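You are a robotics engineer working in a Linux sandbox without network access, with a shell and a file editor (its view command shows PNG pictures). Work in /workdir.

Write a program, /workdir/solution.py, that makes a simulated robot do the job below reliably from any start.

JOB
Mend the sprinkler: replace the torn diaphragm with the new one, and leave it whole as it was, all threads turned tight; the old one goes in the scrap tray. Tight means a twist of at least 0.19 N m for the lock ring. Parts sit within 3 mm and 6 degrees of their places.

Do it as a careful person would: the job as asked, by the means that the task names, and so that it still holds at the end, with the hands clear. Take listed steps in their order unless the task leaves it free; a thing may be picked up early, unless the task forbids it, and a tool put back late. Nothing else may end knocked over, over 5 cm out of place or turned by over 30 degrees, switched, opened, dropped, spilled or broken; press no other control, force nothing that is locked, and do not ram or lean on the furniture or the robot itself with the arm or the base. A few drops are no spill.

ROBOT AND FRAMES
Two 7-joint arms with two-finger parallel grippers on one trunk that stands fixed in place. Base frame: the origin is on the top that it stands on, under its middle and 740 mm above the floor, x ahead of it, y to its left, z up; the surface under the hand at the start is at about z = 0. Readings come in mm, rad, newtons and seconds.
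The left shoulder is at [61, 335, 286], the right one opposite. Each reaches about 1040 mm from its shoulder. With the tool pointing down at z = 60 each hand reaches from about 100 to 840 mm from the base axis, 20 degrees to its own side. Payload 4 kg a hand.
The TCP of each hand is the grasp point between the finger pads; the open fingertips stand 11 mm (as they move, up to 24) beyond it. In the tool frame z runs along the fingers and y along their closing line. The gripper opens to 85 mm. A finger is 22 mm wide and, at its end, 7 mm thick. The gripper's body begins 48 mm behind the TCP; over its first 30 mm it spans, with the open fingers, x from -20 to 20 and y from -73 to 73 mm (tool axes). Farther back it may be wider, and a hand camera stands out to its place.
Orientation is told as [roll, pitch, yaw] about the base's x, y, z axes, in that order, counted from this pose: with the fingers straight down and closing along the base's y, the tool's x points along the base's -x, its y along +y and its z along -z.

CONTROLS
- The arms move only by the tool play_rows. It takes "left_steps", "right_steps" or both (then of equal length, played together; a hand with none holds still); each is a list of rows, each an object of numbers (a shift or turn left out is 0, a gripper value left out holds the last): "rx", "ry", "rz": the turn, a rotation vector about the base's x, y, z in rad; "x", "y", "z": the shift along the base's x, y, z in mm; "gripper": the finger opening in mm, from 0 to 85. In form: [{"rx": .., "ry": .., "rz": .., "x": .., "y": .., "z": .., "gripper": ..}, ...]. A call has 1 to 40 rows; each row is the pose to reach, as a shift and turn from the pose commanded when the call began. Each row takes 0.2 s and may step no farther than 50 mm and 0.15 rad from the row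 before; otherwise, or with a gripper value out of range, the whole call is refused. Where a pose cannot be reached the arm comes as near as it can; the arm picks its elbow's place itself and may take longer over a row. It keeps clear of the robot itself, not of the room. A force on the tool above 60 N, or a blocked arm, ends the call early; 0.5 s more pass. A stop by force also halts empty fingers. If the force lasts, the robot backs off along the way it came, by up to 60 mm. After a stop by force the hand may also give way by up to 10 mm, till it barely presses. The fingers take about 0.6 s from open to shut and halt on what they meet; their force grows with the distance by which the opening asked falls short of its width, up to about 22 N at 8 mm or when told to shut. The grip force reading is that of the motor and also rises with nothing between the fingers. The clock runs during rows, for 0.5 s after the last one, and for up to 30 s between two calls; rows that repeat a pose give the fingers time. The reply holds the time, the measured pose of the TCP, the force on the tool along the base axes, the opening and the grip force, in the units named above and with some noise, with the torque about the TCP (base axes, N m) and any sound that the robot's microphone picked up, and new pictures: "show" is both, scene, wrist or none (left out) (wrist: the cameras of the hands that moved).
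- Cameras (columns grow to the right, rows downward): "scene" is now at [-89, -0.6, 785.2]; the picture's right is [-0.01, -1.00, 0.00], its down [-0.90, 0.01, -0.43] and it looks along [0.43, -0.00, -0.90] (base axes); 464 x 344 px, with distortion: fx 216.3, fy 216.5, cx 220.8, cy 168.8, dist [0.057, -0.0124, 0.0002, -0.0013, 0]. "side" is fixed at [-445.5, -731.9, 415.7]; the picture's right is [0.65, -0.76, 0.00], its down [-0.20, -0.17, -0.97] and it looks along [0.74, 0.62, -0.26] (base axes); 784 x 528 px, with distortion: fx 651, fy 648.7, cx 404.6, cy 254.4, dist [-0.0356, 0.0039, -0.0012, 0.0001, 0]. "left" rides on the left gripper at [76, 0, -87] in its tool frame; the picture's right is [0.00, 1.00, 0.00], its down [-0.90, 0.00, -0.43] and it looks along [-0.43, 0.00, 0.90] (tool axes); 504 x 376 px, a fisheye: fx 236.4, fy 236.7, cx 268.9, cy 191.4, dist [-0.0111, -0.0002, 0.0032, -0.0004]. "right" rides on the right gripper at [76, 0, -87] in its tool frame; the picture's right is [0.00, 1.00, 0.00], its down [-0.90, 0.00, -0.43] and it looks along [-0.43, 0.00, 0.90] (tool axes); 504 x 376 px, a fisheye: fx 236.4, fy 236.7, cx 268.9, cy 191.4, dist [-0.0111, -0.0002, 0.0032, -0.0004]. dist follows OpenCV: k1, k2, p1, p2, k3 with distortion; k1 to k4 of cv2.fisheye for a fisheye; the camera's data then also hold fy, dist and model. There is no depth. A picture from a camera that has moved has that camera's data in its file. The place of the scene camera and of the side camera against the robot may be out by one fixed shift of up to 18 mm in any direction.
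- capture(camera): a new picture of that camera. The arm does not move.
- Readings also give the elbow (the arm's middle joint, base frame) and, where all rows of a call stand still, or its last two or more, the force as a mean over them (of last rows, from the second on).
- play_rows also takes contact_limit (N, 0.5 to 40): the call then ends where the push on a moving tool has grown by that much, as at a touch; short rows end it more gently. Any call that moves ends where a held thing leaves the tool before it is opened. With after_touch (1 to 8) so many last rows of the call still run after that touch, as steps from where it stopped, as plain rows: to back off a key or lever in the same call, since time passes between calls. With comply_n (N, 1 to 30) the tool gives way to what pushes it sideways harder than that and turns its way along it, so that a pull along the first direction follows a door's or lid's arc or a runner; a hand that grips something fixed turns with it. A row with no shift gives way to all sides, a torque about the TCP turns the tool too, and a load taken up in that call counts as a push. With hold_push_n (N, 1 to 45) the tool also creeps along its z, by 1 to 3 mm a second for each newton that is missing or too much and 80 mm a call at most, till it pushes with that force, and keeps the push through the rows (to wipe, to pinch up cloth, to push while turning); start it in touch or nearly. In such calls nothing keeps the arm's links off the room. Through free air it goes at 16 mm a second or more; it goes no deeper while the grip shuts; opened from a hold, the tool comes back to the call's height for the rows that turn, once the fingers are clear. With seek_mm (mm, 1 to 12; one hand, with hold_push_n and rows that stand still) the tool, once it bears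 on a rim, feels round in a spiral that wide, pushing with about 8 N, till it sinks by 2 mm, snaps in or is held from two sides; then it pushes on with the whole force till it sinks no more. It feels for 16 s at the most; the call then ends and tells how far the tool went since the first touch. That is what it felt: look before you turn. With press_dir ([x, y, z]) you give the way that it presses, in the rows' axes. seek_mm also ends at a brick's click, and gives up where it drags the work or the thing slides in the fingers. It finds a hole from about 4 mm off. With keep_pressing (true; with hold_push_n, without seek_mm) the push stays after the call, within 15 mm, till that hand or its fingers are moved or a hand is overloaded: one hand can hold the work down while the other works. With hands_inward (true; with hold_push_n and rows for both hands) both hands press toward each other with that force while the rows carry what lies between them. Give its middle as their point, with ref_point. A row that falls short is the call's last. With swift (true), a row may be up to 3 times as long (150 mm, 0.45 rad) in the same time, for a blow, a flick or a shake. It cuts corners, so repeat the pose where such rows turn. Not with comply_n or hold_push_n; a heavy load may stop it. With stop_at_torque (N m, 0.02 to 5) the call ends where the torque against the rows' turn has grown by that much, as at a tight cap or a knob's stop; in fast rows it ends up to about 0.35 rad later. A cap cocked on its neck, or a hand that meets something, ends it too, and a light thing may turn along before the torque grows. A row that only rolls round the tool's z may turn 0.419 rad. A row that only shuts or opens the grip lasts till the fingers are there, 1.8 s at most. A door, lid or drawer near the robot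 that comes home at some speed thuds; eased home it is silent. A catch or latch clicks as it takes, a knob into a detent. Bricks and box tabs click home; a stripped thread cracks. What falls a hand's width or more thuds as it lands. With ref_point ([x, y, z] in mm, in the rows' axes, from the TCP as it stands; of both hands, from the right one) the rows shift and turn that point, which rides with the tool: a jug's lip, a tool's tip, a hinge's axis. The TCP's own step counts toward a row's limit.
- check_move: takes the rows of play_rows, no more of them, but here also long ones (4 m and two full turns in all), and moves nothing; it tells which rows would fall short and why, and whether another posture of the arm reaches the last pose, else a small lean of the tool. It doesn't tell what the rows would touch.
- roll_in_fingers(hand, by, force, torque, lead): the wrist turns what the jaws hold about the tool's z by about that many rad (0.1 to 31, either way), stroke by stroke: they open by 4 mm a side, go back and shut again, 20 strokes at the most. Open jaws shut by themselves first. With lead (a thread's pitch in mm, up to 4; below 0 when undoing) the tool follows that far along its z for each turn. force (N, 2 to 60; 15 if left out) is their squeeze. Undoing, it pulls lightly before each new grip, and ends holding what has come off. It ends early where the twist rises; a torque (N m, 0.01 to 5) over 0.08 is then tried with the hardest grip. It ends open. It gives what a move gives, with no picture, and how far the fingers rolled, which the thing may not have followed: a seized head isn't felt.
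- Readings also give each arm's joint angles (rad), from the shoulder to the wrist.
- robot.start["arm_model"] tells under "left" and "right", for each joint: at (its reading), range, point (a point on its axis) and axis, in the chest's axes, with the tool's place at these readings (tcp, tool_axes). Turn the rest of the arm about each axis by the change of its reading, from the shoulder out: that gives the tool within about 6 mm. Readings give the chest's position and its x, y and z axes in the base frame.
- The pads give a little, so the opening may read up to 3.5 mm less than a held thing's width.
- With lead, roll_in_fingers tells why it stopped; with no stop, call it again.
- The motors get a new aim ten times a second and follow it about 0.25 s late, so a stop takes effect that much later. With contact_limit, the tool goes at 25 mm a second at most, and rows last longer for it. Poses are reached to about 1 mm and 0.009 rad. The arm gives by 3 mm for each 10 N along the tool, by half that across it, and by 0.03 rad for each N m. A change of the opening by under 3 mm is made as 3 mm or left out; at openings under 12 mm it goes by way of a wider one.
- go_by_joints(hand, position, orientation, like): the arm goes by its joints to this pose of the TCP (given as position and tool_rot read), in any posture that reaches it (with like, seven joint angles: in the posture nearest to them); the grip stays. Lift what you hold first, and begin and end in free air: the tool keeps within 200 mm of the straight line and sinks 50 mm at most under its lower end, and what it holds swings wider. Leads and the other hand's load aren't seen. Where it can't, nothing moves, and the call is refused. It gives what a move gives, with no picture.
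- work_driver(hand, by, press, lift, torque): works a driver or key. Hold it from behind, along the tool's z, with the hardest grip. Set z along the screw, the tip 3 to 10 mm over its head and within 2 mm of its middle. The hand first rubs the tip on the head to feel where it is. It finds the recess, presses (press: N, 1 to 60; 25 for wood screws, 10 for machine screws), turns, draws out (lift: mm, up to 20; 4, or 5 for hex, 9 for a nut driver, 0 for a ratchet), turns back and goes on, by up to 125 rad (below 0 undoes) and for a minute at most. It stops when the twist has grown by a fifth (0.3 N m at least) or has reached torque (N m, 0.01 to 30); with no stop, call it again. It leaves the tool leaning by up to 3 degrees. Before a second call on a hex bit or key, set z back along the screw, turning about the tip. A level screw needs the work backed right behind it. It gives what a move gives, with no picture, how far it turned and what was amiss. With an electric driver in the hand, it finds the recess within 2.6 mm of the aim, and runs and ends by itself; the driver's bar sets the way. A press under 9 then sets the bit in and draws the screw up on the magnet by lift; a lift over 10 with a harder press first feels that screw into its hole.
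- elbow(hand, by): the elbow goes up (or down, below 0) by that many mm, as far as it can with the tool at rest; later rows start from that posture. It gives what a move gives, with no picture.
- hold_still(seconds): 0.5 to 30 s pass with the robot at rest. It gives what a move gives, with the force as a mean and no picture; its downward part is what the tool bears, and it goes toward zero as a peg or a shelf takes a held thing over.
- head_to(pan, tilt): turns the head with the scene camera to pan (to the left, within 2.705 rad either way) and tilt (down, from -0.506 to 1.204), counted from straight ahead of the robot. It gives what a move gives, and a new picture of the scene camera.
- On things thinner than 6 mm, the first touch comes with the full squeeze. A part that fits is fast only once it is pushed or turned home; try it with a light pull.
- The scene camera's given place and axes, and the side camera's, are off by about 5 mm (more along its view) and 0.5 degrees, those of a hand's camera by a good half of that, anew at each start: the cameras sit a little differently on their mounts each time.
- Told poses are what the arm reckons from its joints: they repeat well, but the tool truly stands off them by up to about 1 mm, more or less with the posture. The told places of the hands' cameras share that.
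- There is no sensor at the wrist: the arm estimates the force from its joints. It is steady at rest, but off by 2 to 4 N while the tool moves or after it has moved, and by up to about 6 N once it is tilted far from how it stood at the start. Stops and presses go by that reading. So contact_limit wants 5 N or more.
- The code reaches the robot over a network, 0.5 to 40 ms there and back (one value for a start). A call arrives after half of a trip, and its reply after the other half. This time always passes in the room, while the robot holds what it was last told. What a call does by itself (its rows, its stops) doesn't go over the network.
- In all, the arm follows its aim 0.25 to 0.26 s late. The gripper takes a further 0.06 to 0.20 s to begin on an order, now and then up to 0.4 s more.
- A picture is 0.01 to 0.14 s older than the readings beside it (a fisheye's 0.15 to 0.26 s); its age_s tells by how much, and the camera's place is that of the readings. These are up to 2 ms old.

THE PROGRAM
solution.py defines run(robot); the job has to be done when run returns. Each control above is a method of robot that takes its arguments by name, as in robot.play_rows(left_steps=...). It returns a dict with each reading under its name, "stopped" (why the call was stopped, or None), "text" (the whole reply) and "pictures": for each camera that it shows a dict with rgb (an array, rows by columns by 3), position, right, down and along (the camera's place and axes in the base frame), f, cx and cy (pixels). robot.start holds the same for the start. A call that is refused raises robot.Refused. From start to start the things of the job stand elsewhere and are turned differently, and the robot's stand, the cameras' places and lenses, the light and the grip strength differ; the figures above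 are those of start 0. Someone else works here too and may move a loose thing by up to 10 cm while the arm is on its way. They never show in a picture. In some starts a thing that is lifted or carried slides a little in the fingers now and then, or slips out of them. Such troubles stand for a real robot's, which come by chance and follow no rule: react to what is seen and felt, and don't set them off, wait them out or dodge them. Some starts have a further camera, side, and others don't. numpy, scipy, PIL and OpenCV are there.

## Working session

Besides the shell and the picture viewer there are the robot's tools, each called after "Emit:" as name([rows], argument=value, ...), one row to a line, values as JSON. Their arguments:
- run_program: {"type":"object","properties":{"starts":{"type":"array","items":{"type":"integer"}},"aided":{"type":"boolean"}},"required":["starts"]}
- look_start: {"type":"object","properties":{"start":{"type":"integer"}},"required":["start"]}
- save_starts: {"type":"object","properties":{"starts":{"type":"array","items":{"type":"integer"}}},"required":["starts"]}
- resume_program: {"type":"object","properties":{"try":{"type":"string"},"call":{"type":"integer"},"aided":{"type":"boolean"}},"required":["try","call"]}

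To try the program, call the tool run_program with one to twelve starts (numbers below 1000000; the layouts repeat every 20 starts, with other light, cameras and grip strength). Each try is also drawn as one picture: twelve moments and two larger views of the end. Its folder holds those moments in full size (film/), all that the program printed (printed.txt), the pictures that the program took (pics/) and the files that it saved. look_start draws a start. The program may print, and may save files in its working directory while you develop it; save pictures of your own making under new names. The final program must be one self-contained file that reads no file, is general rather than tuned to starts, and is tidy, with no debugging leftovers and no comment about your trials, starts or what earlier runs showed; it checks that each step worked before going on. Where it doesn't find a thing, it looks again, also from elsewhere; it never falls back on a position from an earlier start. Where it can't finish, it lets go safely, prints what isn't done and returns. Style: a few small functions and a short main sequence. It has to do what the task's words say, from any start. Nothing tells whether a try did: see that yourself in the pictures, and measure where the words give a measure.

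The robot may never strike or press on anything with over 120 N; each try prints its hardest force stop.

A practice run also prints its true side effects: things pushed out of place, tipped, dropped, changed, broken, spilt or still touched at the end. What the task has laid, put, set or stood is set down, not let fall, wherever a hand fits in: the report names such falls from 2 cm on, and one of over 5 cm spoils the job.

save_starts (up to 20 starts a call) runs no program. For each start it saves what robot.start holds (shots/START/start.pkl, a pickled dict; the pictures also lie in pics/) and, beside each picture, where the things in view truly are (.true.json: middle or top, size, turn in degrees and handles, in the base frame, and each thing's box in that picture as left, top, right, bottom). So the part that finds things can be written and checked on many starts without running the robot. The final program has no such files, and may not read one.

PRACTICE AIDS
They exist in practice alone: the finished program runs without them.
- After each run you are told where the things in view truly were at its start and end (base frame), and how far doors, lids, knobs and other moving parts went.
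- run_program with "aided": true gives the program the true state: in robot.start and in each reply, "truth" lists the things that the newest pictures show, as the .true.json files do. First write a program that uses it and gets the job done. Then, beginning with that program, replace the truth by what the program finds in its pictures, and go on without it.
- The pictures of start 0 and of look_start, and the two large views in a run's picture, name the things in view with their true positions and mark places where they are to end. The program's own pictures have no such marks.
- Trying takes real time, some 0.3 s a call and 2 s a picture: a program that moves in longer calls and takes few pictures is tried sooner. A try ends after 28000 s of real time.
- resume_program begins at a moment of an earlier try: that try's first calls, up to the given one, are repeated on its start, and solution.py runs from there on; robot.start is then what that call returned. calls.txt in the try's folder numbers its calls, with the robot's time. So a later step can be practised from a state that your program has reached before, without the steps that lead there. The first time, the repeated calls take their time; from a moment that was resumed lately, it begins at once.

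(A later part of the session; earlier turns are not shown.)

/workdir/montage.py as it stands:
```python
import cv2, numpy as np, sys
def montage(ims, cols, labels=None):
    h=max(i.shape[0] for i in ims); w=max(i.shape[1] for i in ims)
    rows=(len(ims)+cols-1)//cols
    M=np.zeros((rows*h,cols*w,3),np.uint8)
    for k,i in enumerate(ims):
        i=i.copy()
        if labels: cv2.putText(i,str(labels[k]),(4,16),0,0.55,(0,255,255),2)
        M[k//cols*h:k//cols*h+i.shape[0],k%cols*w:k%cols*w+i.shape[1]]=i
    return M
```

```bash
cd /workdir && sed -n 420,760p solution.py
```

```text
        return self.follow(self.robot.play_rows(**{f'{self.side}_steps': rows}, **options), pose)

    def go(self, pose, step=45.0):
        """A move through free air, which has to arrive."""
        if self.move(pose, step):
            raise Unfinished(f'the {self.side} arm was stopped')
        miss = np.linalg.norm(self.read('position') - pose[:3])
        if miss > 10:
            self.pose = self.measured(pose[3])
            raise Blocked(f'the {self.side} arm fell short')
        if miss > 1.2:
            self.pose[:3] = self.read('position')

    def go_by_joints(self, pose):
        """Where a long swing is refused, it is made in two arcs round the shoulder."""
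        orientation = [0.0, float(pose[4]), float(np.angle(np.exp(1j * pose[3])))]
        try:
            reply = self.robot.go_by_joints(hand=self.side, position=pose[:3].tolist(), orientation=orientation,
                                            like=self.posture(pose)[0].tolist())
        except self.robot.Refused:
            if apart(self.pose, pose) < 100:
                raise Blocked(f'no way through for the {self.side} arm') from None
            halfway, radius = (self.pose + pose) / 2, (apart(self.pose, self.shoulder) + apart(pose, self.shoulder)) / 2
            self.go_by_joints(over(self.toward(halfway, radius), *halfway[2:4]))
            return self.go_by_joints(pose)
        if self.follow(reply, pose):
            raise Unfinished(f'the {self.side} arm was stopped')

    def park(self):
        at = 330, np.copysign(600, self.shoulder[1])
        self.go_by_joints(over(at, PARK, self.bearing(at) + np.pi))

    def grip(self, opening):
        self.follow(self.robot.play_rows(**{f'{self.side}_steps': [{'gripper': float(opening)}] * 2}), self.pose)

    def release(self):
        self.grip(min(85, self.read('width') + 12))

    def clasp(self, width=None):
        """Shuts the fingers. They have to close on something, and on the width if one is given."""
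        self.grip(0)
        if self.read('width') < 3 or width and abs(self.read('width') - width) > 4:
            self.release()
            raise Lost('the fingers did not close on it')

    def feel_round(self):
        """Presses lightly and circles, till what the hand holds sinks into its seat."""
        self.move(self.pose, hold_push_n=6, seek_mm=3)
        self.pose = self.measured(self.pose[3])

    def picture(self):
        self.robot.hold_still(seconds=0.5)  # pictures lag behind the readings
        picture = dict(self.robot.capture(camera=self.side)['pictures'][self.side])
        picture['position'] = picture['position'] - turned(*self.pose[3:]) @ self.squint - self.drift
        return picture


# ---------------------------------------------------------------- the bench: what stands where, and the ways between

class Bench:
    def __init__(self, robot):
        self.robot = robot
        self.arms = [Arm(robot, 'left'), Arm(robot, 'right')]  # the first one works on the valve
        self.busy = None                                       # the arm that is not parked
        self.held = None                                       # the part in its hand
        self.yaw = np.pi                                       # of the hand at the valve
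        self.overview, self.head_error = None, np.zeros(3)
        self.gazes = cycle([(0.0, 1.1), (0.0, 1.0), (0.5, 1.0), (-0.5, 1.0), (0.0, 0.8), (0.0, 1.2)])
        self.valve = Thing('valve', VALVE, VALVE_BULK)
        self.tray = Thing('scrap tray', TRAY, TRAY_BULK)
        self.leaflet = Thing('leaflet', LEAFLET, LEAFLET_BULK)
        side, top = np.pi / 2, np.pi
        self.ring = Ring('lock ring', 58, Rest(RING, 60, 22),
                         Rest(RING + [(drum(27, 0, 0), BLACK)], 60, None, side, 10),
                         Rest([(drum(29.5, 0, 20), BLACK), (drum(17, 16, 16), (95,) * 3)], 60, None, top))
        self.bonnet = Bonnet('bonnet', 61, Rest(BONNET, 36, 35), Rest(LYING_BONNET, 36, None, 1.72, 17),
                             Rest(BONNET[::-1] + [(drum(9, 0, 0), BLACK)], 44, 35, top))
        self.spring = Spring('spring', 73, Rest(SPRING, 14, 27), Rest(LYING_SPRING, 14, None, side, 8, (2.0, 0.35)))
        self.torn = Part('torn diaphragm', 58, Rest(TORN, 12, 29.5),
                         *[Rest(diaphragm((shade,) * 3, BRASS), 44, None, 2.37, 1.5) for shade in (125, 170)])
        self.new = Part('new diaphragm', 58, Rest(NEW, 12, 29.5), Rest(NEW, 44, None, 2.37, 1.5))
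        self.parts = [self.ring, self.bonnet, self.spring, self.torn, self.new]

    def placed(self):
        return [thing for thing in (self.valve, self.tray, self.leaflet, *self.parts) if thing.at is not None]

    def boxes(self, inside=None):
        """All that the hand keeps clear of, but for what it has to reach into at a place."""
        return ROBOT_BULK + [bulk for thing in self.placed() for bulk in thing.boxes()
                             if inside is None or thing in (self.tray, self.leaflet) or apart(thing.at, inside) > 25]

    def seat(self, part):
        return self.valve.at + [0, 0, part.seat]

    def bears(self, at):
        """Whether a point is over the bench's top, to which the valve is fixed."""
        along, across, _ = (at[:3] - self.valve.at) @ turned(self.valve.yaw)
        return abs(along) < 580 and -360 < across < 440

    def floor(self, at):
        """The place on the valve's board, in the tray or on the bench under a point."""
        for thing, half, z in ((self.valve, (160, 50), 12), (self.tray, (65, 50), 4)):
            if np.all(np.abs((at - thing.at) @ turned(thing.yaw))[:2] < half):
                return np.r_[at[:2], z]
        return np.r_[at[:2], 0]

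    def stances(self, arm, part, at, lean=0.0, aside=0.0):
        """An arm's poses for holding a part at a place, and the room that each has on its way in."""
        z = at[2] + part.rest.hold - 18 + 11 * abs(lean)
        poses = [backed(over(at + aside * turned(yaw)[:, 0], z, yaw, lean), 18) for yaw in arm.yaws(at)]
        ways = np.linspace([backed(pose, 20) for pose in poses], [raised(pose) for pose in poses], 5)
        boxes = self.boxes(at)
        room = np.min([clearance(stage, part.opening(at), boxes) for stage in (poses, *ways)], 0)
        return poses, room * [free > 3 and arm.allows(pose, boxes) and arm.reaches(raised(pose))
                              for pose, free in zip(poses, room)]

    def drawbacks(self, part, at, yaws):
        """How ill each yaw suits: the accustomed one is best, but in the valve the fingers have to miss the stem."""
        if at is part.at and in_valve(at) and apart(at, self.valve.at) > 5:
            return 30 * np.abs(np.sin(yaws - np.arctan2(*(at - self.valve.at)[1::-1])))
        return 3 * np.abs(yaws - (at is part.at and part.yaw or self.yaw))

    def stance(self, arms, part, at, leans=LEANS):
        """The arm and pose for holding a part at a place: the first arm and upright, as far as there is room."""
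        options = []
        for lean, arm in product(leans, arms):
            poses, room = self.stances(arm, part, at, lean)
            best = np.argmax(np.minimum(room, 20) + 5 * np.minimum(room, 10) - self.drawbacks(part, at, arm.yaws(at)))
            options.append((room[best], arm, poses[best]))
            if room[best] > 8:
                break
        if ranked(options)[0][0] < 3:
            raise Blocked(f'no room for a hand at the {part.name}')
        return ranked(options)[0][1:]

    def fallen_stance(self, arms, part):
        """The arm and pose for gripping a fallen part so that it can be turned well toward upright."""
        options, leans = [], LEANS if part.rest.tilt > 2 else LEANS[:-2]
        for lean, aside, arm in product(leans, (0, 8, -8), arms):
            for pose, room in zip(*self.stances(arm, part, part.at, lean, aside)):
                turn = (lean - part.righting(pose[3])) * part.along(pose[3])
                if room > 3:
                    options.append((turn + min(room, 10) / 20 - abs(aside) / 8 - 0.3 * arms.index(arm), arm, pose))
        if not options:
            raise Blocked(f'no room for a hand at the {part.name}')
        return ranked(options)[0][1:]

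    def swing(self, arm, part, at, yaw):
        """The lowest and the highest yaw to which the upright hand can turn round a part."""
        yaws, room = arm.yaws(at), self.stances(arm, part, at)[1]
        blocked = yaws[room < 10]
        return (min(yaw, max(yaw - 1.5, yaws[0], *blocked[blocked < yaw] + 0.15)),
                max(yaw, min(yaw + 1.5, yaws[-1], *blocked[blocked > yaw] - 0.15)))

    def spots(self, part, arms):
        """Bare places for a part that the arms can use: first those that are near, roomy, in view and in easy reach."""
        grid = np.array(places(20, self.valve.at))
        gaps = gap(grid, self.boxes()) - part.radius
        hidden = gap(np.linspace(grid, self.overview['position']), self.leaflet.boxes()).min(0) < 10
        awkward = 300 * hidden + [apart(at, self.valve.at) + 4 * max(0, 50 - free) + 2 * max(0, 120 - at[0])
                                  + 120 * sum(not arm.reaches(at, 80) for arm in arms) for at, free in zip(grid, gaps)]
        offered = []
        for at in grid[[k for k in np.argsort(awkward) if gaps[k] > 20]]:
            if (all(apart(at, other) > 70 for other in offered) and self.bears(at) and self.floor(at)[2] == 0
                    and all(arm.reaches(at, 25) for arm in arms)
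                    and np.abs(edges(from_above(self.overview, at + self.head_error, 8, 4))).max() < 25
                    and all(self.stances(arm, part, at)[1].max() > 20 for arm in arms)):
                offered.append(at)
                yield at

    def passable(self, arm, *stops):
        """Whether the hand can go straight from stop to stop."""
        poses = np.vstack([np.linspace(a, b, int(apart(a, b) / 25 + abs(a[3] - b[3]) / 0.2) + 4)
                           for a, b in zip(stops, stops[1:])])
        if not all(arm.reaches(pose, -10) for pose in poses):
            return False
        room = clearance(poses, arm.read('width'), self.boxes())
        return room.min() > min(20, 0.7 * room[0], 0.7 * room[-1])

    def route(self, arm, goal):
        """The stops on the way to a pose at the height for carrying; none if there is no such way."""
        start = arm.pose
        if self.passable(arm, start, goal):
            return [goal]
        for at in sorted(places(40, goal), key=lambda at: apart(at, start) + apart(at, goal)):
            for yaw in np.clip([(start[3] + goal[3]) / 2, start[3], goal[3]], *arm.yaws(at)[[0, -1]]):
                if arm.reaches(at, 10) and self.passable(arm, start, over(at, TRAVEL, yaw), goal):
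                    return [over(at, TRAVEL, yaw), goal]
        return []

    def way_out(self, arm, pose):
        """The stops from a pose to one from which the hand can rise above everything."""
        sidesteps = sorted(block((-80, 80), (-80, 80), (0, 0), step=40), key=np.linalg.norm)
        for sidestep, at in product(sidesteps, places(40, pose)):
            stops = [pose + np.r_[sidestep, 0, 0, 0], over(at, TRAVEL, np.clip(pose[3], *arm.yaws(at)[[0, -1]]))]
            if (280 < apart(at, arm.shoulder) < HIGH_REACH and self.passable(arm, pose, *stops)
                    and clearance(np.linspace(stops[1], raised(stops[1], PARK), 6), 85, self.boxes()).min() > 30):
                return stops
        raise Blocked(f'no way out for the {arm.side} arm')

    def withdraw(self, park=True):
        """Takes the busy hand up above everything, and out of the way."""
        arm = self.busy
        if arm:
            arm.go(raised(arm.pose))
            stops = self.way_out(arm, arm.pose)
            for stop in (*stops, raised(stops[-1], PARK)):
                arm.go(stop)
            if park:
                arm.park()
                self.busy = None

    def travel(self, arm, pose):
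        """Takes the hand to the height for carrying, in line with a pose: round what stands in the way, or over it."""
        pose, stops = raised(pose), []
        if self.busy is arm:
            arm.go(raised(arm.pose))
            stops = self.route(arm, pose)
        if not stops:
            stops = [*self.way_out(arm, pose)[::-1], pose]
            self.withdraw(park=self.busy is not arm)
            arm.go_by_joints(raised(stops[0], PARK))
            self.busy = arm
        for stop in stops:
            arm.go(stop)
        with suppress(Blocked):
            arm.go_by_joints(pose)  # the same posture each time makes poses repeat


# ---------------------------------------------------------------- finding things

def clear_view(bench):
    for arm in bench.arms:
        arm.go(over(arm.toward(arm.pose, min(apart(arm.pose, arm.shoulder), HIGH_REACH)), PARK, arm.pose[3]))
    for arm in bench.arms:
        arm.park()


def survey(bench):
    """Finds with the head camera what has no place yet."""
    bench.withdraw()
    for pan, tilt in islice(bench.gazes, 6):
        bench.robot.head_to(pan=pan, tilt=tilt)
        bench.robot.hold_still(seconds=0.5)
        picture = bench.robot.capture(camera='scene')['pictures']['scene']
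        bench.overview = bench.overview or picture
        for thing, yaws, grain, sure in ((bench.valve, np.arange(0, 6.2, 0.26), 5, 0.55),
                                         (bench.tray, np.arange(0, 3.1, 0.26), 4, 0.4),
                                         (bench.leaflet, np.arange(-0.8, 0.9, 0.16), 9, 0.44),
                                         (bench.new, [0.0], 2.5, 0.68)):
            if thing.at is None:
                facing = bench.valve.yaw if thing is bench.leaflet else 0
                score, at, yaw = search(picture, thing.solids, np.add(yaws, facing), grain)
                if score > sure:
                    thing.at, thing.yaw = at - bench.head_error, yaw
        missing = [thing.name for thing in (bench.valve, bench.tray, bench.leaflet) if thing.at is None]
        if not missing:
            return
    raise Unfinished('not seen: ' + ', '.join(missing))


def centre(bench):
    """Measures the valve's axis, and with it the errors of the cameras, from three turns of the hand above it."""
    for _ in range(5):
        needed = [thing.at for thing in bench.placed() if thing is not bench.leaflet]
        bench.arms.sort(key=lambda arm: [not arm.reaches(at) for at in needed])
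        arm, seat = bench.arms[0], bench.seat(bench.ring)
        bench.yaw = arm.yaws(seat).mean()
        bench.yaw = bench.stance([arm], bench.ring, seat, [0.0])[1][3]
        bench.travel(arm, over(seat, TRAVEL, bench.yaw))
        scores, seen, turns = [], [], []
        for yaw in (*bench.swing(arm, bench.ring, seat + [0, 0, 65], bench.yaw), bench.yaw):
            arm.go(over(seat, 75 + LOOK, yaw))
            score, at, _ = match(arm.picture(), CAP, bench.valve.at, 35)
            scores, seen, turns = scores + [score], seen + [*at[:2]], turns + [np.c_[np.eye(2), turned(yaw)[:2, :2]]]
        answer, misfit = np.linalg.lstsq(np.vstack(turns), seen, rcond=None)[:2]
        if min(scores) < SEEN or misfit.sum() > 9:
            bench.valve.at = None
            survey(bench)
            continue
        shift = np.r_[answer[:2] - bench.valve.at[:2], 0]
        arm.squint, bench.head_error = arm.squint + np.r_[answer[2:], 0], bench.head_error - shift
        for thing in bench.placed():
            thing.at = thing.at + shift
        if np.linalg.norm(shift) < 2 and misfit.sum() < 2:
            return
    raise Unfinished('the valve could not be made out from close by')


def sight(bench, arm, part, pose):
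    """Notes how the part lies, from a close look in line with a pose, or from upright if that view is less flat."""
    line = raised(pose, part.at[2] + part.height / 2 + LOOK)
    upright = over(part.at, line[2], line[3])
    roomy = clearance(np.linspace(line, upright, 4), arm.read('width'), bench.boxes()).min() > 10
    arm.go(line)
    if line[4] < -0.1 and roomy and arm.reaches(upright):
        arm.go(upright)
    score, at, part.heading, part.rest = part.match(arm.picture(), part.at, 15)
    if line[4] < -0.1:
        arm.go(line)
    if score < SEEN or in_valve(at) and apart(at, part.at) > 4:
        raise Lost('it is not seen at its place')
    if not in_valve(at):
        part.at = at


def tour(bench, part, near):
    """Takes a hand from place to place over the bench, ever farther from a first one. Yields its arm at each."""
    visited = []
    for at in filter(bench.bears, (near, *places(40, near, 40))):
        if all(apart(at, other) > 115 for other in visited):
            arms = sorted(bench.arms, key=lambda arm: arm is not bench.busy)
            with suppress(Blocked):
                bench.travel(*bench.stance(arms, part, np.r_[at[:2], TRAVEL - part.rest.hold], [0.0]))
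                visited.append(at)
                yield bench.busy


def spy(bench, arm, part):
    """The matches for a part in a hand's view down on the bench, but for those within or behind other things."""
    arm.grip(85)
    picture = arm.picture()
    middle, found = (arm.pose[:3] + picture['position']) / 2, []
    for step in block((-120, 120), (-120, 120), (0, 0), step=60):
        score, at, *how = part.match(picture, bench.floor(middle + step), 30)
        hidden = gap(np.linspace(at + [0, 0, 15], picture['position']), bench.boxes()).min() < 2
        if apart(at, middle) < 145 and bench.bears(at) and not hidden:
            found.append((score, bench.floor(at), *how))
    if apart(middle, bench.valve.at) < 100:
        found += [part.match(picture, bench.seat(part), 2), part.match(picture, bench.valve.at + [0, 0, RIM], 20)]
    return ranked(found)


def hunt(bench, part):
    """Looks for a part at ever farther places from where the hand missed it, and checks the best finds from close by.

    The longer the hunt lasts, the less a find has to promise.
    """
    def promise(found):
        return found[0] - 0.12 * sum(apart(found[1], at) < 20 and found[3] is rest for at, rest in part.leads)
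```

```bash
cd /workdir && sed -n 760,1036p solution.py
```

```text
    part.at, bench.held, finds = None, None, []
    for count, arm in enumerate(tour(bench, part, bench.busy.pose)):
        finds += spy(bench, arm, part)
        while max(map(promise, finds), default=0) > LIKELY + 0.01 * max(0, 14 - count):
            _, part.at, part.heading, part.rest = max(finds, key=promise)
            part.leads.append((part.at, part.rest))
            with suppress(Lost, Blocked):
                approach(bench, part, bench.arms)
                return
            part.at = None
    raise Unfinished(f'the {part.name} is nowhere to be seen and reached')


def find_things(bench):
    clear_view(bench)
    survey(bench)
    centre(bench)
    if bench.new.at is None:
        hunt(bench, bench.new)
    for part in bench.parts[:-1]:
        part.at = bench.seat(part)


# ---------------------------------------------------------------- moving parts

def approach(bench, part, arms):
    """Brings a hand over a part, by sight if it lies loose. Returns the arm and its poses for gripping.

    Where there is room, a loose part is first gripped crosswise, which centres it for the grip that carries it.
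    """
    for attempt in range(5):
        if in_valve(part.at) and apart(part.at, bench.valve.at) < 5:
            part.at = bench.seat(part)
        at, heading, rest = part.at, part.heading, part.rest
        arm, pose = bench.fallen_stance(arms, part) if part.fallen else bench.stance(arms, part, at)
        poses = [pose]
        if not (part.fallen or in_valve(at) or pose[4]):
            across = max(bench.swing(arm, part, at, pose[3]), key=lambda yaw: abs(yaw - pose[3]))
            poses.insert(0, over(pose, pose[2], across))
        bench.travel(arm, poses[0])
        arm.grip(part.opening(at))
        if not in_valve(at):
            sight(bench, arm, part, poses[0])
        if apart(at, part.at) < 5 and (attempt > 1 or part.rest is rest and np.cos(part.heading - heading) > 0.9):
            part.heading, part.rest = heading, rest
            return arm, [pose + np.r_[part.at - at, 0, 0, 0] for pose in poses]
    raise Lost('no two looks at it agree')


def take(bench, part, arms):
    """Picks a part up. Returns the arm, and the lean at which its hand is to set the part down."""
    arm, (*crosswise, pose) = approach(bench, part, arms)
    first = (*crosswise, pose)[0]
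    arm.go(backed(first, 40))
    if arm.move(first, step=5, contact_limit=10) and arm.pose[2] > first[2] + 4:
        raise Lost('the fingers do not go round it')
    if crosswise:
        arm.clasp(part.rest.width)
        arm.grip(part.opening(part.at))
        arm.go(pose)
    arm.clasp(None if part.fallen else part.rest.width)
    part.at, bench.held = None, part
    arm.go(backed(pose, 25), step=8)
    arm.go(raised(pose))
    return arm, part.righting(pose[3]) if part.fallen else pose[4]


def lower(bench, arm, part, at, lean=0.0):
    """Carries the part to a place and lowers it till it touches. Returns how much too high it stands."""
    pose = bench.stance([arm], part, at, [lean])[1]
    bench.travel(arm, pose)
    arm.clasp()
    arm.go(backed(pose, 35))
    arm.move(backed(pose, -6), step=3, contact_limit=6)
    if in_valve(at) and arm.pose[2] > pose[2] + part.slack:
        arm.feel_round()
    return arm.pose[2] - pose[2]


def let_go(bench, arm, part, at):
    """Opens the hand, and looks whether the part stays where it was put."""
    arm.grip(part.opening(at))
    part.at, part.yaw, bench.held = at, arm.pose[3], None
    part.heading = part.yaw + np.pi * (arm.pose[4] > 0)
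    sight(bench, arm, part, arm.pose)


def lay_aside(bench, arm, part, arms, lean=0.0):
    for at in islice(bench.spots(part, arms), 12):
        with suppress(Blocked):
            if lower(bench, arm, part, at, lean) < (25 if part.fallen else SLIDE):
                return let_go(bench, arm, part, at)
    raise Unfinished(f'no free place for the {part.name}')


def tray_floor(bench, arm, part):
    """The middle of the tray's floor, seen afresh with the part in the hand."""
    tray = bench.tray
    for _ in range(4):
        pose = bench.stance([arm], part, tray.at, [0.0])[1]
        bench.travel(arm, pose)
        arm.go(raised(pose, 20 + LOOK))
        picture = arm.picture()
        score, at, yaw = ranked(match(picture, TRAY, tray.at, 110, 5, tray.yaw + turn)
                                for turn in np.arange(-0.6, 0.7, 0.1))[0]
        moved, tray.at, tray.yaw = apart(at, tray.at), at, yaw
        if score < SEEN:
            tray.at = None
            survey(bench)
        elif moved < 10:
            return at + [0, 0, 4]
    raise Unfinished('the scrap tray could not be made out from close by')


def check_below(bench, part):
    """After a mishap with a part, sees that the one that belongs under it is still in the valve, or fits it anew."""
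    below = {bench.spring: bench.new, bench.bonnet: bench.spring, bench.ring: bench.bonnet}.get(part)
    if below and not in_valve(part.at):
        arm, pose = bench.stance(bench.arms[:1], below, below.at)
        bench.travel(arm, pose)
        try:
            sight(bench, arm, below, pose)
        except Lost as trouble:
            print(f'Looking for the {below.name}: {trouble}.')
            bring(bench, part)  # it may cover the other one
            hunt(bench, below)
            check_below(bench, below)
            bring(bench, below, bench.valve)


def bring(bench, part, goal=None):
    """Moves a part into the valve or the tray, or just out of the way. A part that is awkwardly held or will not
    go in is laid aside and taken afresh; one that is lost is looked for."""
    for _ in range(16):
        arms = sorted(bench.arms, key=lambda arm: not arm.reaches((goal or bench.valve).at))
        try:
            arm, lean = take(bench, part, arms)
            if goal and arm is arms[0] and not (part.fallen or lean):
                at = tray_floor(bench, arm, part) if goal is bench.tray else bench.seat(part)
                if lower(bench, arm, part, at) < (part.slack if in_valve(at) else SLIDE):
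                    return let_go(bench, arm, part, at)
                print(f'Taking the {part.name} afresh: the hand stops too high with it.')
            lay_aside(bench, arm, part, {arm, arms[0]}, lean)
        except Lost as trouble:
            print(f'Looking for the {part.name}: {trouble}.')
            hunt(bench, part)
        if not goal and not in_valve(part.at):
            return
        if goal is bench.valve:
            check_below(bench, part)
    raise Unfinished(f'the {part.name} would not go to its place')


# ---------------------------------------------------------------- the lock ring

def span_ring(bench, z):
    """Puts the open fingers round the ring on the valve. Returns the arm and the yaws that it can turn between."""
    arm, seat = bench.arms[0], bench.seat(bench.ring)
    low, high = bench.swing(arm, bench.ring, seat, bench.yaw)
    if high - low < 0.5:
        raise Unfinished('no room to turn the lock ring')
    bench.travel(arm, over(seat, z, bench.yaw))
    arm.grip(bench.ring.opening(seat))
    arm.go(over(seat, z + 45, bench.yaw))
    if arm.move(over(seat, z, bench.yaw), step=5, contact_limit=10):
        raise Unfinished('the fingers do not go round the lock ring')
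    return arm, low, high


def unscrew(bench):
    """Turns the ring stroke by stroke, till a light pull lifts it.

    The ring leads the hand round the valve's axis, which tells that axis more exactly than the camera does.
    """
    ring, valve = bench.ring, bench.valve
    top = ring.seat + ring.rest.hold
    arm, low, high = span_ring(bench, top - THREAD)
    with suppress(Lost):  # a ring that is gone from the fingers is off its thread, too
        for z in np.arange(top - THREAD, top + 0.6 * THREAD, (high - low) * RISE):
            arm.go(over(valve.at, z, low))
            arm.clasp(ring.rest.width)
            start, z = arm.read('position'), z + (high - low) * RISE
            arm.move(over(valve.at, z, high))
            shift = 0.2 * (high - low) * (pivot(start, arm.read('position'), high - low) - valve.at)
            valve.at, arm.drift = valve.at + shift, arm.drift - shift
            fast = arm.move(over(arm.pose, z + 6, high), step=2, contact_limit=8)
            if not fast:
                arm.move(over(valve.at, min(z, top), high))
            arm.grip(ring.opening(ring.at))
            if not fast:
                return
        raise Unfinished('the lock ring does not come free')


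def twist_home(arm, ring, low, zero):
    """Turns on in small steps till the ring resists, and lets go. Returns the twist that the ring took.

    The reading's zero wanders as the arm moves, so what counts is how far it falls when the fingers open.
    """
    for _ in range(25):
        arm.move(over(ring.at, arm.pose[2], arm.pose[3] - 0.02))
        held = arm.read('torque')[2]
        if held > zero + 1.3 * TIGHT or arm.pose[3] < low - 0.2:
            break
    arm.grip(ring.opening(ring.at))
    return held - arm.read('torque')[2]


def screw_down(bench):
    """Turns the ring stroke by stroke. Returns whether it came tight at the end of its thread."""
    ring, seat = bench.ring, bench.seat(bench.ring)
    top, wound, twist = seat[2] + ring.rest.hold, 0.0, 0.0
    arm, low, high = span_ring(bench, top)
    while twist < TIGHT and wound * RISE < 1.6 * THREAD:
        arm.go(over(seat, arm.pose[2], high))
        zero = arm.read('torque')[2]
        arm.clasp(ring.rest.width)
        z = top - min(THREAD, (wound + high - low) * RISE)
        if arm.move(over(seat, z, low), stop_at_torque=0.42) or wound * RISE > THREAD:
            twist = twist_home(arm, ring, low, zero)
        else:
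            arm.grip(ring.opening(seat))
        wound += high - arm.pose[3]
    print(f'The lock ring took a twist of {twist:.2f} N m after {wound / (2 * np.pi):.1f} turns.')
    return twist > 0.6 * TIGHT and wound * RISE > 0.85 * THREAD


def lock(bench):
    """Screws the ring on and looks at the result; a ring that jams or does not catch is taken off and set on anew."""
    arm = bench.arms[0]
    for _ in range(3):
        bring(bench, bench.ring, bench.valve)
        with suppress(Lost):
            if screw_down(bench):
                arm.go(over(arm.pose, 75 + LOOK, arm.pose[3]))
                score, at, _ = match(arm.picture(), CAP, bench.valve.at, 10)
                if score > SEEN and apart(at, bench.valve.at) < 3:
                    return
        unscrew(bench)
        bring(bench, bench.ring)
    raise Unfinished('the lock ring does not come tight')


def leave(bench):
    """Sets down what is still held, and takes the hand away."""
    arm, troubles = bench.busy, (Unfinished, Lost, bench.robot.Refused)
    with suppress(*troubles):
        if bench.held:
            lay_aside(bench, arm, bench.held, [arm])
    with suppress(*troubles):
        if bench.held:
            arm.move(raised(arm.pose, bench.held.rest.hold - 3), step=4, contact_limit=6)
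        if arm:
            arm.release()
        bench.withdraw()


def run(robot):
    bench = Bench(robot)
    steps = [('find the things', find_things),
             ('unscrew the lock ring', unscrew),
             ('lay the lock ring aside', bring, bench.ring),
             ('lay the bonnet aside', bring, bench.bonnet),
             ('lay the spring aside', bring, bench.spring),
             ('put the torn diaphragm in the tray', bring, bench.torn, bench.tray),
             ('fit the new diaphragm', bring, bench.new, bench.valve),
             ('fit the spring', bring, bench.spring, bench.valve),
             ('fit the bonnet', bring, bench.bonnet, bench.valve),
             ('screw the lock ring tight', lock)]
    for done, (_, step, *things) in enumerate(steps):
        try:
            step(bench, *things)
        except (Unfinished, Lost, robot.Refused) as trouble:
            print(f'Stopped: {trouble}. Not done:', '; '.join(name for name, *_ in steps[done:]))
            break
    leave(bench)
```

View /workdir/v/chk.png

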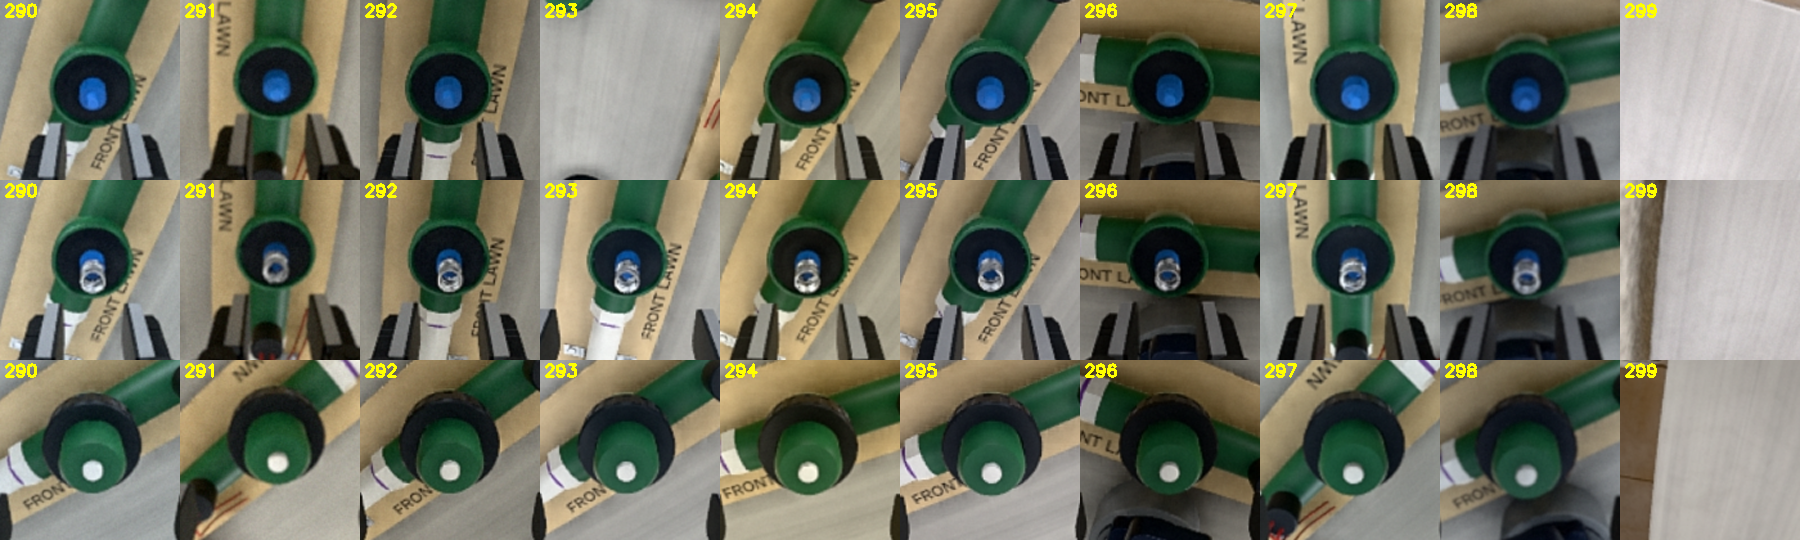

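Emit:
run_program(starts=[300,301,302,303,304,305,306,307,308,309])

```text
start 300: the program ran to its end; ended at 523 s after 303 calls; force stops 0; side effects: none; picture: runs/079_start300/film.png
truly, at the start (base frame, mm): diaphragm middle [126.0, -205.0, 11.0], turned 53.0 degrees; valve bonnet middle [160.0, 20.0, 80.0], turned -90.0 degrees; lock ring middle [160.0, 20.0, 60.0], turned -90.0 degrees; valve scrap top [285.0, -180.0, 4.0], turned -90.0 degrees; leaflet middle [399.0, 142.0, 133.0], turned -101.0 degrees; scrap tray middle [285.0, -180.0, 11.0], turned -90.0 degrees
truly, at the end (base frame, mm): diaphragm middle [160.0, 20.0, 69.0], turned 167.0 degrees; valve bonnet middle [160.0, 21.0, 80.0], turned -91.0 degrees; lock ring middle [160.0, 20.0, 60.0], turned 54.0 degrees; torn diaphragm middle [287.0, -179.0, 15.0], turned -109.0 degrees; valve scrap top [285.0, -180.0, 4.0], turned -90.0 degrees
The lock ring took a twist of 0.71 N m after 2.5 turns.

start 301: the program ran to its end; ended at 535 s after 322 calls; force stops 0; side effects: none; picture: runs/079_start301/film.png
truly, at the start (base frame, mm): diaphragm middle [171.0, -133.0, 11.0], turned -86.0 degrees; valve bonnet middle [260.0, 120.0, 80.0], turned -90.0 degrees; lock ring middle [260.0, 120.0, 60.0], turned -90.0 degrees; valve scrap top [385.0, -80.0, 4.0], turned -90.0 degrees; scrap tray middle [385.0, -80.0, 11.0], turned -90.0 degrees; leaflet middle [604.0, 216.0, 133.0], turned -87.0 degrees
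truly, at the end (base frame, mm): diaphragm middle [260.0, 121.0, 69.0], turned -81.0 degrees; valve bonnet middle [260.0, 120.0, 80.0], turned -91.0 degrees; lock ring middle [260.0, 120.0, 60.0], turned 45.0 degrees; torn diaphragm middle [385.0, -80.0, 15.0], turned -69.0 degrees; valve scrap top [385.0, -80.0, 4.0], turned -90.0 degrees; long divider middle [331.0, -810.0, 24.0], turned -90.0 degrees; long divider middle [298.0, -810.0, 24.0], turned -90.0 degrees; short divider middle [265.0, -810.0, 24.0], turned -90.0 degrees; short divider middle [232.0, -810.0, 24.0], turned -90.0 degrees; slotted block middle [265.0, -810.0, 9.0], turned -90.0 degrees; name plate middle [199.0, -810.0, 25.0], turned -90.0 degrees
Looking for the lock ring: it is not seen at its place.
The lock ring took a twist of 0.58 N m after 2.5 turns.

start 302: the program ran to its end; ended at 510 s after 299 calls; force stops 0; side effects: none; picture: runs/079_start302/film.png
truly, at the start (base frame, mm): diaphragm middle [45.0, -194.0, 11.0], turned -76.0 degrees; valve bonnet middle [160.0, 20.0, 80.0], turned -90.0 degrees; lock ring middle [160.0, 20.0, 60.0], turned -90.0 degrees; valve scrap top [285.0, -180.0, 4.0], turned -90.0 degrees; leaflet middle [453.0, 60.0, 133.0], turned -90.0 degrees; scrap tray middle [285.0, -180.0, 11.0], turned -90.0 degrees
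truly, at the end (base frame, mm): diaphragm middle [160.0, 19.0, 69.0], turned 38.0 degrees; valve bonnet middle [160.0, 20.0, 80.0], turned -91.0 degrees; lock ring middle [160.0, 20.0, 60.0], turned 43.0 degrees; torn diaphragm middle [287.0, -180.0, 15.0], turned -110.0 degrees; valve scrap top [285.0, -180.0, 4.0], turned -90.0 degrees
The lock ring took a twist of 0.87 N m after 2.5 turns.

start 303: the program ran to its end; ended at 505 s after 309 calls; force stops 0; side effects: none; picture: runs/079_start303/film.png
truly, at the start (base frame, mm): diaphragm middle [230.0, 127.0, 11.0], turned 146.0 degrees; valve bonnet middle [420.0, 40.0, 80.0], turned 180.0 degrees; lock ring middle [420.0, 40.0, 60.0], turned 180.0 degrees; valve scrap top [220.0, -85.0, 4.0], turned 180.0 degrees; leaflet middle [538.0, -237.0, 133.0], turned 172.0 degrees; scrap tray middle [220.0, -85.0, 11.0], turned 180.0 degrees
truly, at the end (base frame, mm): diaphragm middle [421.0, 40.0, 69.0], turned 139.0 degrees; valve bonnet middle [420.0, 40.0, 80.0], turned 177.0 degrees; lock ring middle [420.0, 40.0, 60.0], turned -48.0 degrees; torn diaphragm middle [220.0, -87.0, 15.0], turned -177.0 degrees; valve scrap top [220.0, -85.0, 4.0], turned -180.0 degrees
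The lock ring took a twist of 0.69 N m after 2.5 turns.

start 304: the program ran to its end; ended at 511 s after 318 calls; force stops 0; side effects: none; picture: runs/079_start304/film.png
truly, at the start (base frame, mm): diaphragm middle [110.0, -22.0, 11.0], turned 39.0 degrees; valve bonnet middle [260.0, 120.0, 80.0], turned -90.0 degrees; lock ring middle [260.0, 120.0, 60.0], turned -90.0 degrees; valve scrap top [342.0, -119.0, 4.0], turned -74.0 degrees; scrap tray middle [342.0, -119.0, 11.0], turned -74.0 degrees; leaflet middle [570.0, 41.0, 133.0], turned -84.0 degrees
truly, at the end (base frame, mm): diaphragm middle [260.0, 120.0, 69.0], turned -174.0 degrees; valve bonnet middle [260.0, 120.0, 80.0], turned -89.0 degrees; lock ring middle [260.0, 120.0, 60.0], turned 38.0 degrees; torn diaphragm middle [343.0, -121.0, 15.0], turned -102.0 degrees; valve scrap top [342.0, -119.0, 4.0], turned -74.0 degrees; long divider middle [331.0, -810.0, 24.0], turned -90.0 degrees; long divider middle [298.0, -810.0, 24.0], turned -90.0 degrees; short divider middle [265.0, -810.0, 24.0], turned -90.0 degrees; short divider middle [232.0, -810.0, 24.0], turned -90.0 degrees; slotted block middle [265.0, -810.0, 9.0], turned -90.0 degrees; name plate middle [199.0, -810.0, 25.0], turned -90.0 degrees
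The lock ring took a twist of 0.95 N m after 2.5 turns.

start 305: the program ran to its end; ended at 495 s after 301 calls; force stops 0; side effects: none; picture: runs/079_start305/film.png
truly, at the start (base frame, mm): diaphragm middle [200.0, -81.0, 11.0], turned -101.0 degrees; valve bonnet middle [310.0, 70.0, 80.0], turned -90.0 degrees; lock ring middle [310.0, 70.0, 60.0], turned -90.0 degrees; valve scrap top [435.0, -130.0, 4.0], turned -90.0 degrees; scrap tray middle [435.0, -130.0, 11.0], turned -90.0 degrees; leaflet middle [628.0, 159.0, 133.0], turned -87.0 degrees
truly, at the end (base frame, mm): diaphragm middle [310.0, 69.0, 69.0], turned 11.0 degrees; valve bonnet middle [310.0, 70.0, 80.0], turned -91.0 degrees; lock ring middle [310.0, 70.0, 60.0], turned 39.0 degrees; torn diaphragm middle [434.0, -129.0, 15.0], turned -69.0 degrees; valve scrap top [435.0, -130.0, 4.0], turned -90.0 degrees
The lock ring took a twist of 0.55 N m after 2.5 turns.

start 306: the program ran to its end; ended at 593 s after 346 calls; force stops 0; side effects: none; picture: runs/079_start306/film.png
truly, at the start (base frame, mm): diaphragm middle [155.0, -85.0, 11.0], turned -78.0 degrees; valve bonnet middle [160.0, 120.0, 80.0], turned -90.0 degrees; lock ring middle [160.0, 120.0, 60.0], turned -90.0 degrees; valve scrap top [285.0, -80.0, 4.0], turned -90.0 degrees; leaflet middle [445.0, 257.0, 133.0], turned -94.0 degrees; scrap tray middle [285.0, -80.0, 11.0], turned -90.0 degrees
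truly, at the end (base frame, mm): diaphragm middle [160.0, 121.0, 69.0], turned 155.0 degrees; valve bonnet middle [160.0, 119.0, 80.0], turned -91.0 degrees; lock ring middle [160.0, 120.0, 60.0], turned 39.0 degrees; torn diaphragm middle [285.0, -81.0, 15.0], turned -94.0 degrees; valve scrap top [285.0, -80.0, 4.0], turned -90.0 degrees; long divider middle [231.0, -810.0, 24.0], turned -90.0 degrees
The lock ring took a twist of 0.85 N m after 2.5 turns.

start 307: the program ran to its end; ended at 564 s after 346 calls; force stops 0; side effects: none; picture: runs/079_start307/film.png
truly, at the start (base frame, mm): diaphragm middle [108.0, -150.0, 11.0], turned 24.0 degrees; valve bonnet middle [160.0, 70.0, 80.0], turned -90.0 degrees; lock ring middle [160.0, 70.0, 60.0], turned -90.0 degrees; valve scrap top [245.0, -157.0, 4.0], turned 92.0 degrees; leaflet middle [477.0, 46.0, 133.0], turned -101.0 degrees; scrap tray middle [245.0, -157.0, 11.0], turned 92.0 degrees
truly, at the end (base frame, mm): diaphragm middle [160.0, 70.0, 69.0], turned -142.0 degrees; valve bonnet middle [160.0, 70.0, 80.0], turned -90.0 degrees; lock ring middle [160.0, 70.0, 60.0], turned 41.0 degrees; torn diaphragm middle [246.0, -158.0, 15.0], turned -93.0 degrees; valve scrap top [245.0, -157.0, 4.0], turned 92.0 degrees
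Looking for the new diaphragm: the fingers did not close on it.
The lock ring took a twist of 0.79 N m after 2.5 turns.

start 308: the program ran to its end; ended at 492 s after 305 calls; force stops 0; side effects: none; picture: runs/079_start308/film.png
truly, at the start (base frame, mm): diaphragm middle [375.0, -18.0, 11.0], turned 102.0 degrees; valve bonnet middle [260.0, 70.0, 80.0], turned -90.0 degrees; lock ring middle [260.0, 70.0, 60.0], turned -90.0 degrees; valve scrap top [385.0, -130.0, 4.0], turned -90.0 degrees; scrap tray middle [385.0, -130.0, 11.0], turned -90.0 degrees; leaflet middle [594.0, 126.0, 133.0], turned -95.0 degrees
truly, at the end (base frame, mm): diaphragm middle [260.0, 70.0, 69.0], turned 174.0 degrees; valve bonnet middle [260.0, 69.0, 80.0], turned -89.0 degrees; lock ring middle [260.0, 70.0, 60.0], turned 41.0 degrees; torn diaphragm middle [384.0, -130.0, 15.0], turned -58.0 degrees; valve scrap top [385.0, -131.0, 4.0], turned -90.0 degrees
The lock ring took a twist of 0.67 N m after 2.5 turns.

start 309: the program ran to its end; ended at 594 s after 359 calls; force stops 0; side effects: none; picture: runs/079_start309/film.png
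truly, at the start (base frame, mm): diaphragm middle [130.0, -79.0, 11.0], turned -21.0 degrees; valve bonnet middle [310.0, 70.0, 80.0], turned -90.0 degrees; lock ring middle [310.0, 70.0, 60.0], turned -90.0 degrees; valve scrap top [435.0, -130.0, 4.0], turned -90.0 degrees; scrap tray middle [435.0, -130.0, 11.0], turned -90.0 degrees; leaflet middle [579.0, 182.0, 133.0], turned -103.0 degrees
truly, at the end (base frame, mm): diaphragm middle [310.0, 70.0, 69.0], turned 91.0 degrees; valve bonnet middle [310.0, 70.0, 80.0], turned -91.0 degrees; lock ring middle [310.0, 70.0, 60.0], turned -2.0 degrees; torn diaphragm middle [432.0, -128.0, 15.0], turned -74.0 degrees; valve scrap top [435.0, -130.0, 4.0], turned -90.0 degrees
Looking for the lock ring: the fingers did not close on it.
The lock ring took a twist of 0.96 N m after 2.5 turns.
```

```bash
cd /workdir && cat chk.py && python3 chk.py 079; for s in 301 307 309; do echo == $s; ls runs/079_start$s/pics | grep -c png; ls runs/079_start$s/pics | grep png | tr '\n' ' '; echo; done; head -c 1500 runs/079_start309/calls.txt
```

```text
import cv2,glob,sys,json
from montage import montage
ims=[[],[],[]];lab=[]
for d in sorted(glob.glob(f'runs/{sys.argv[1]}_start*')):
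    fs=[f for f in sorted(glob.glob(d+'/pics/*.png')) if 'scene' not in f and 'side' not in f]
    lab.append(d[-3:])
    for row,k in zip(ims,(-8,-6,-1)):
        im=cv2.imread(fs[k]); row.append(cv2.resize(im[120:260,200:340],(180,180),interpolation=cv2.INTER_CUBIC))
cv2.imwrite('v/chk.png',montage(sum(ims,[]),len(lab),lab*3))
== 301
30
000_left.png 000_right.png 000_scene.png 000_side.png 007_scene.png 009_scene.png 019_left.png 023_left.png 026_left.png 034_left.png 038_left.png 041_left.png 115_left.png 136_left.png 157_left.png 174_left.png 184_left.png 192_left.png 212_left.png 219_left.png 238_left.png 246_left.png 265_left.png 273_left.png 279_left.png 287_left.png 293_left.png 300_left.png 320_left.png 358_left.png 
== 307
31
000_left.png 000_right.png 000_scene.png 000_side.png 007_scene.png 009_scene.png 019_left.png 023_left.png 026_left.png 034_left.png 038_left.png 041_left.png 114_left.png 135_left.png 157_left.png 173_left.png 184_left.png 191_left.png 202_left.png 211_left.png 219_left.png 238_left.png 246_left.png 266_left.png 273_left.png 292_left.png 300_left.png 319_left.png 326_left.png 345_left.png 383_left.png 
== 309
33
000_left.png 000_right.png 000_scene.png 000_side.png 007_scene.png 009_scene.png 019_left.png 023_left.png 026_left.png 034_left.png 038_left.png 041_left.png 116_left.png 138_left.png 159_left.png 175_left.png 186_left.png 194_left.png 213_left.png 221_left.png 240_left.png 248_left.png 267_left.png 275_left.png 285_left.png 292_left.png 306_right.png 312_right.png 327_left.png 334_left.png 341_left.png 360_left.png 398_left.png 
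1 1.2 s play_rows
2 2.0 s play_rows
3 10.0 s go_by_joints
4 18.1 s go_by_joints
5 19.2 s head_to
6 20.2 s hold_still
7 20.2 s capture
8 33.5 s go_by_joints
9 35.2 s play_rows
10 35.9 s play_rows
11 36.6 s play_rows
12 37.4 s go_by_joints
13 40.2 s play_rows
14 41.2 s hold_still
15 41.2 s capture
16 46.2 s play_rows
17 47.2 s hold_still
18 47.2 s capture
19 49.9 s play_rows
20 50.9 s hold_still
21 51.0 s capture
22 51.8 s play_rows
23 52.5 s play_rows
24 53.3 s go_by_joints
25 56.1 s play_rows
26 57.1 s hold_still
27 57.1 s capture
28 62.0 s play_rows
29 63.0 s hold_still
30 63.1 s capture
31 65.8 s play_rows
32 66.8 s hold_still
33 66.8 s capture
34 67.7 s play_rows
35 68.4 s play_rows
36 69.1 s go_by_joints
37 70.5 s play_rows
38 71.4 s play_rows
39 73.9 s play_rows
40 76.6 s play_rows
41 78.4 s play_rows
42 83.3 s play_rows
43 84.7 s play_rows
44 85.8 s play_rows
45 88.5 s play_rows
46 91.2 s play_rows
47 92.8 s play_rows
48 97.8 s play_rows
49 99.1 s play_rows
50 100.4 s play_rows
51 103.1 s play_rows
52 105.8 s play_rows
53 107.2 s play_rows
54 112.1 s play_rows
55 113.4 s play_rows
56 114.7 s play_rows
57 119.6 s play_rows
58 120.9 s play_rows
59 125.8 s play_rows
60 127.2 s play_rows
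61 128.3 s play_rows
62 131.2 s play_rows
63 133.9 s play_rows
64 135.5 s play_rows
65 140.5 s play_rows
66 141.7 s play_rows
67 142.8 s play_rows
68 145.5 s play_rows
69 148.2 s play_rows
70 150.0 s play_rows
71 155.0 s play_rows
72 156.3 s play_rows
73 157.0 s play_rows
74 158.1 s play_ro
```

View /workdir/v/chk.png

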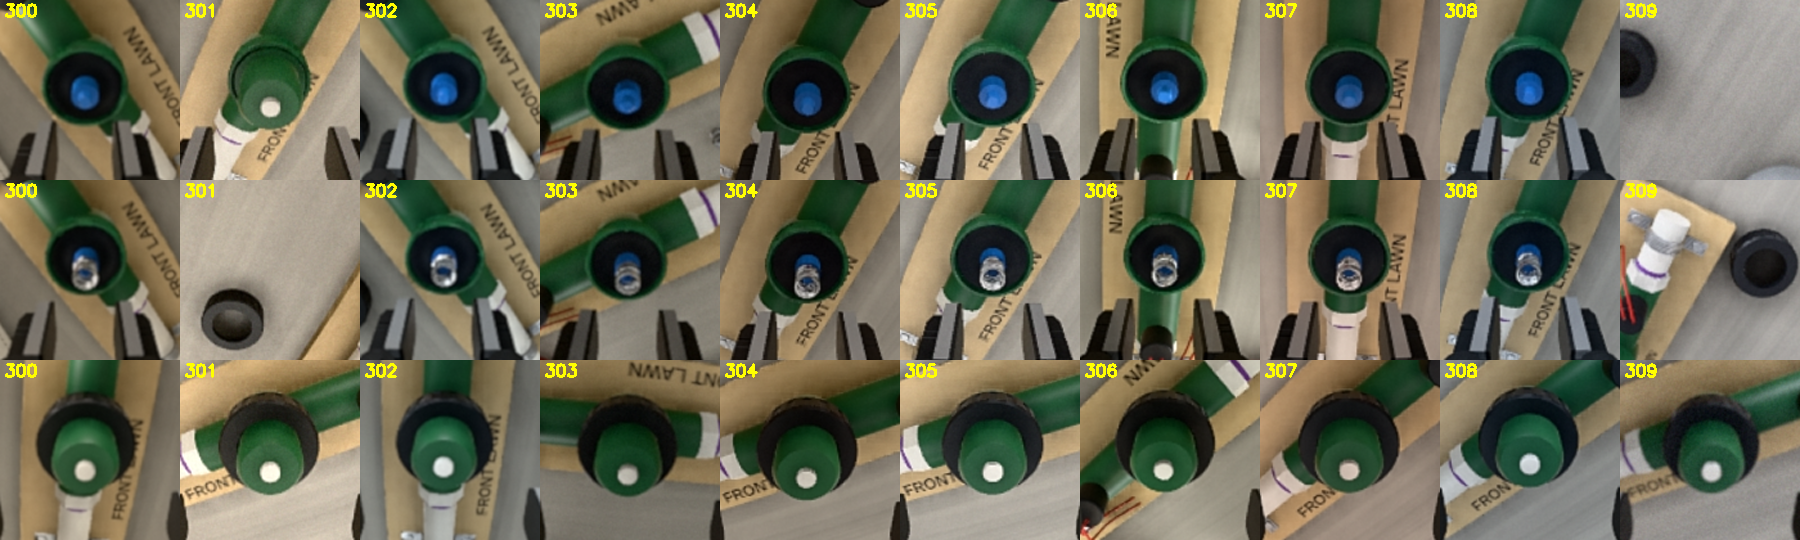

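```bash
cd /workdir && cat > t60.py <<'E'
import cv2
from montage import montage
rows={301:['219_left','246_left','279_left','287_left','293_left'],
      307:['191_left','202_left','211_left','219_left','273_left'],
      309:['221_left','248_left','285_left','292_left','306_right']}
ims=[];lab=[]
for s,fs in rows.items():
    for f in fs:
        ims.append(cv2.resize(cv2.imread(f'runs/079_start{s}/pics/{f}.png'),(378,282)));lab.append(f'{s} {f}')
cv2.imwrite('v/t60.png',montage(ims,5,lab))
E
python3 t60.py; sed -n 180,212p runs/079_start307/calls.txt | tr '\n' ';'; echo; sed -n 280,308p runs/079_start309/calls.txt | tr '\n' ';'
```

```text
180 300.3 s play_rows;181 302.4 s play_rows;182 303.1 s play_rows;183 303.9 s go_by_joints;184 304.9 s play_rows;185 305.8 s play_rows;186 306.8 s hold_still;187 306.9 s capture;188 307.7 s play_rows;189 308.5 s play_rows;190 310.8 s play_rows;191 312.1 s play_rows;192 313.5 s play_rows;193 314.7 s play_rows;194 316.2 s play_rows;195 318.1 s play_rows;196 319.2 s go_by_joints;197 320.1 s play_rows;198 321.4 s play_rows;199 324.8 s play_rows;200 326.2 s play_rows;201 327.1 s play_rows;202 328.2 s play_rows;203 329.3 s hold_still;204 329.3 s capture;205 330.6 s play_rows;206 331.8 s play_rows;207 333.9 s play_rows;208 335.5 s go_by_joints;209 336.4 s play_rows;210 337.4 s play_rows;211 338.4 s hold_still;212 338.4 s capture;
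280 456.2 s play_rows;281 456.9 s play_rows;282 457.6 s play_rows;283 458.4 s go_by_joints;284 459.3 s play_rows;285 460.4 s play_rows;286 461.4 s hold_still;287 461.4 s capture;288 462.7 s play_rows;289 464.5 s play_rows;290 465.8 s go_by_joints;291 466.5 s play_rows;292 467.5 s hold_still;293 467.5 s capture;294 468.6 s play_rows;295 470.5 s play_rows;296 471.8 s go_by_joints;297 472.7 s play_rows;298 473.6 s play_rows;299 474.6 s hold_still;300 474.6 s capture;301 475.5 s play_rows;302 477.8 s play_rows;303 479.6 s play_rows;304 480.9 s play_rows;305 481.9 s play_rows;306 483.7 s play_rows;307 485.0 s play_rows;308 486.2 s play_rows;
```

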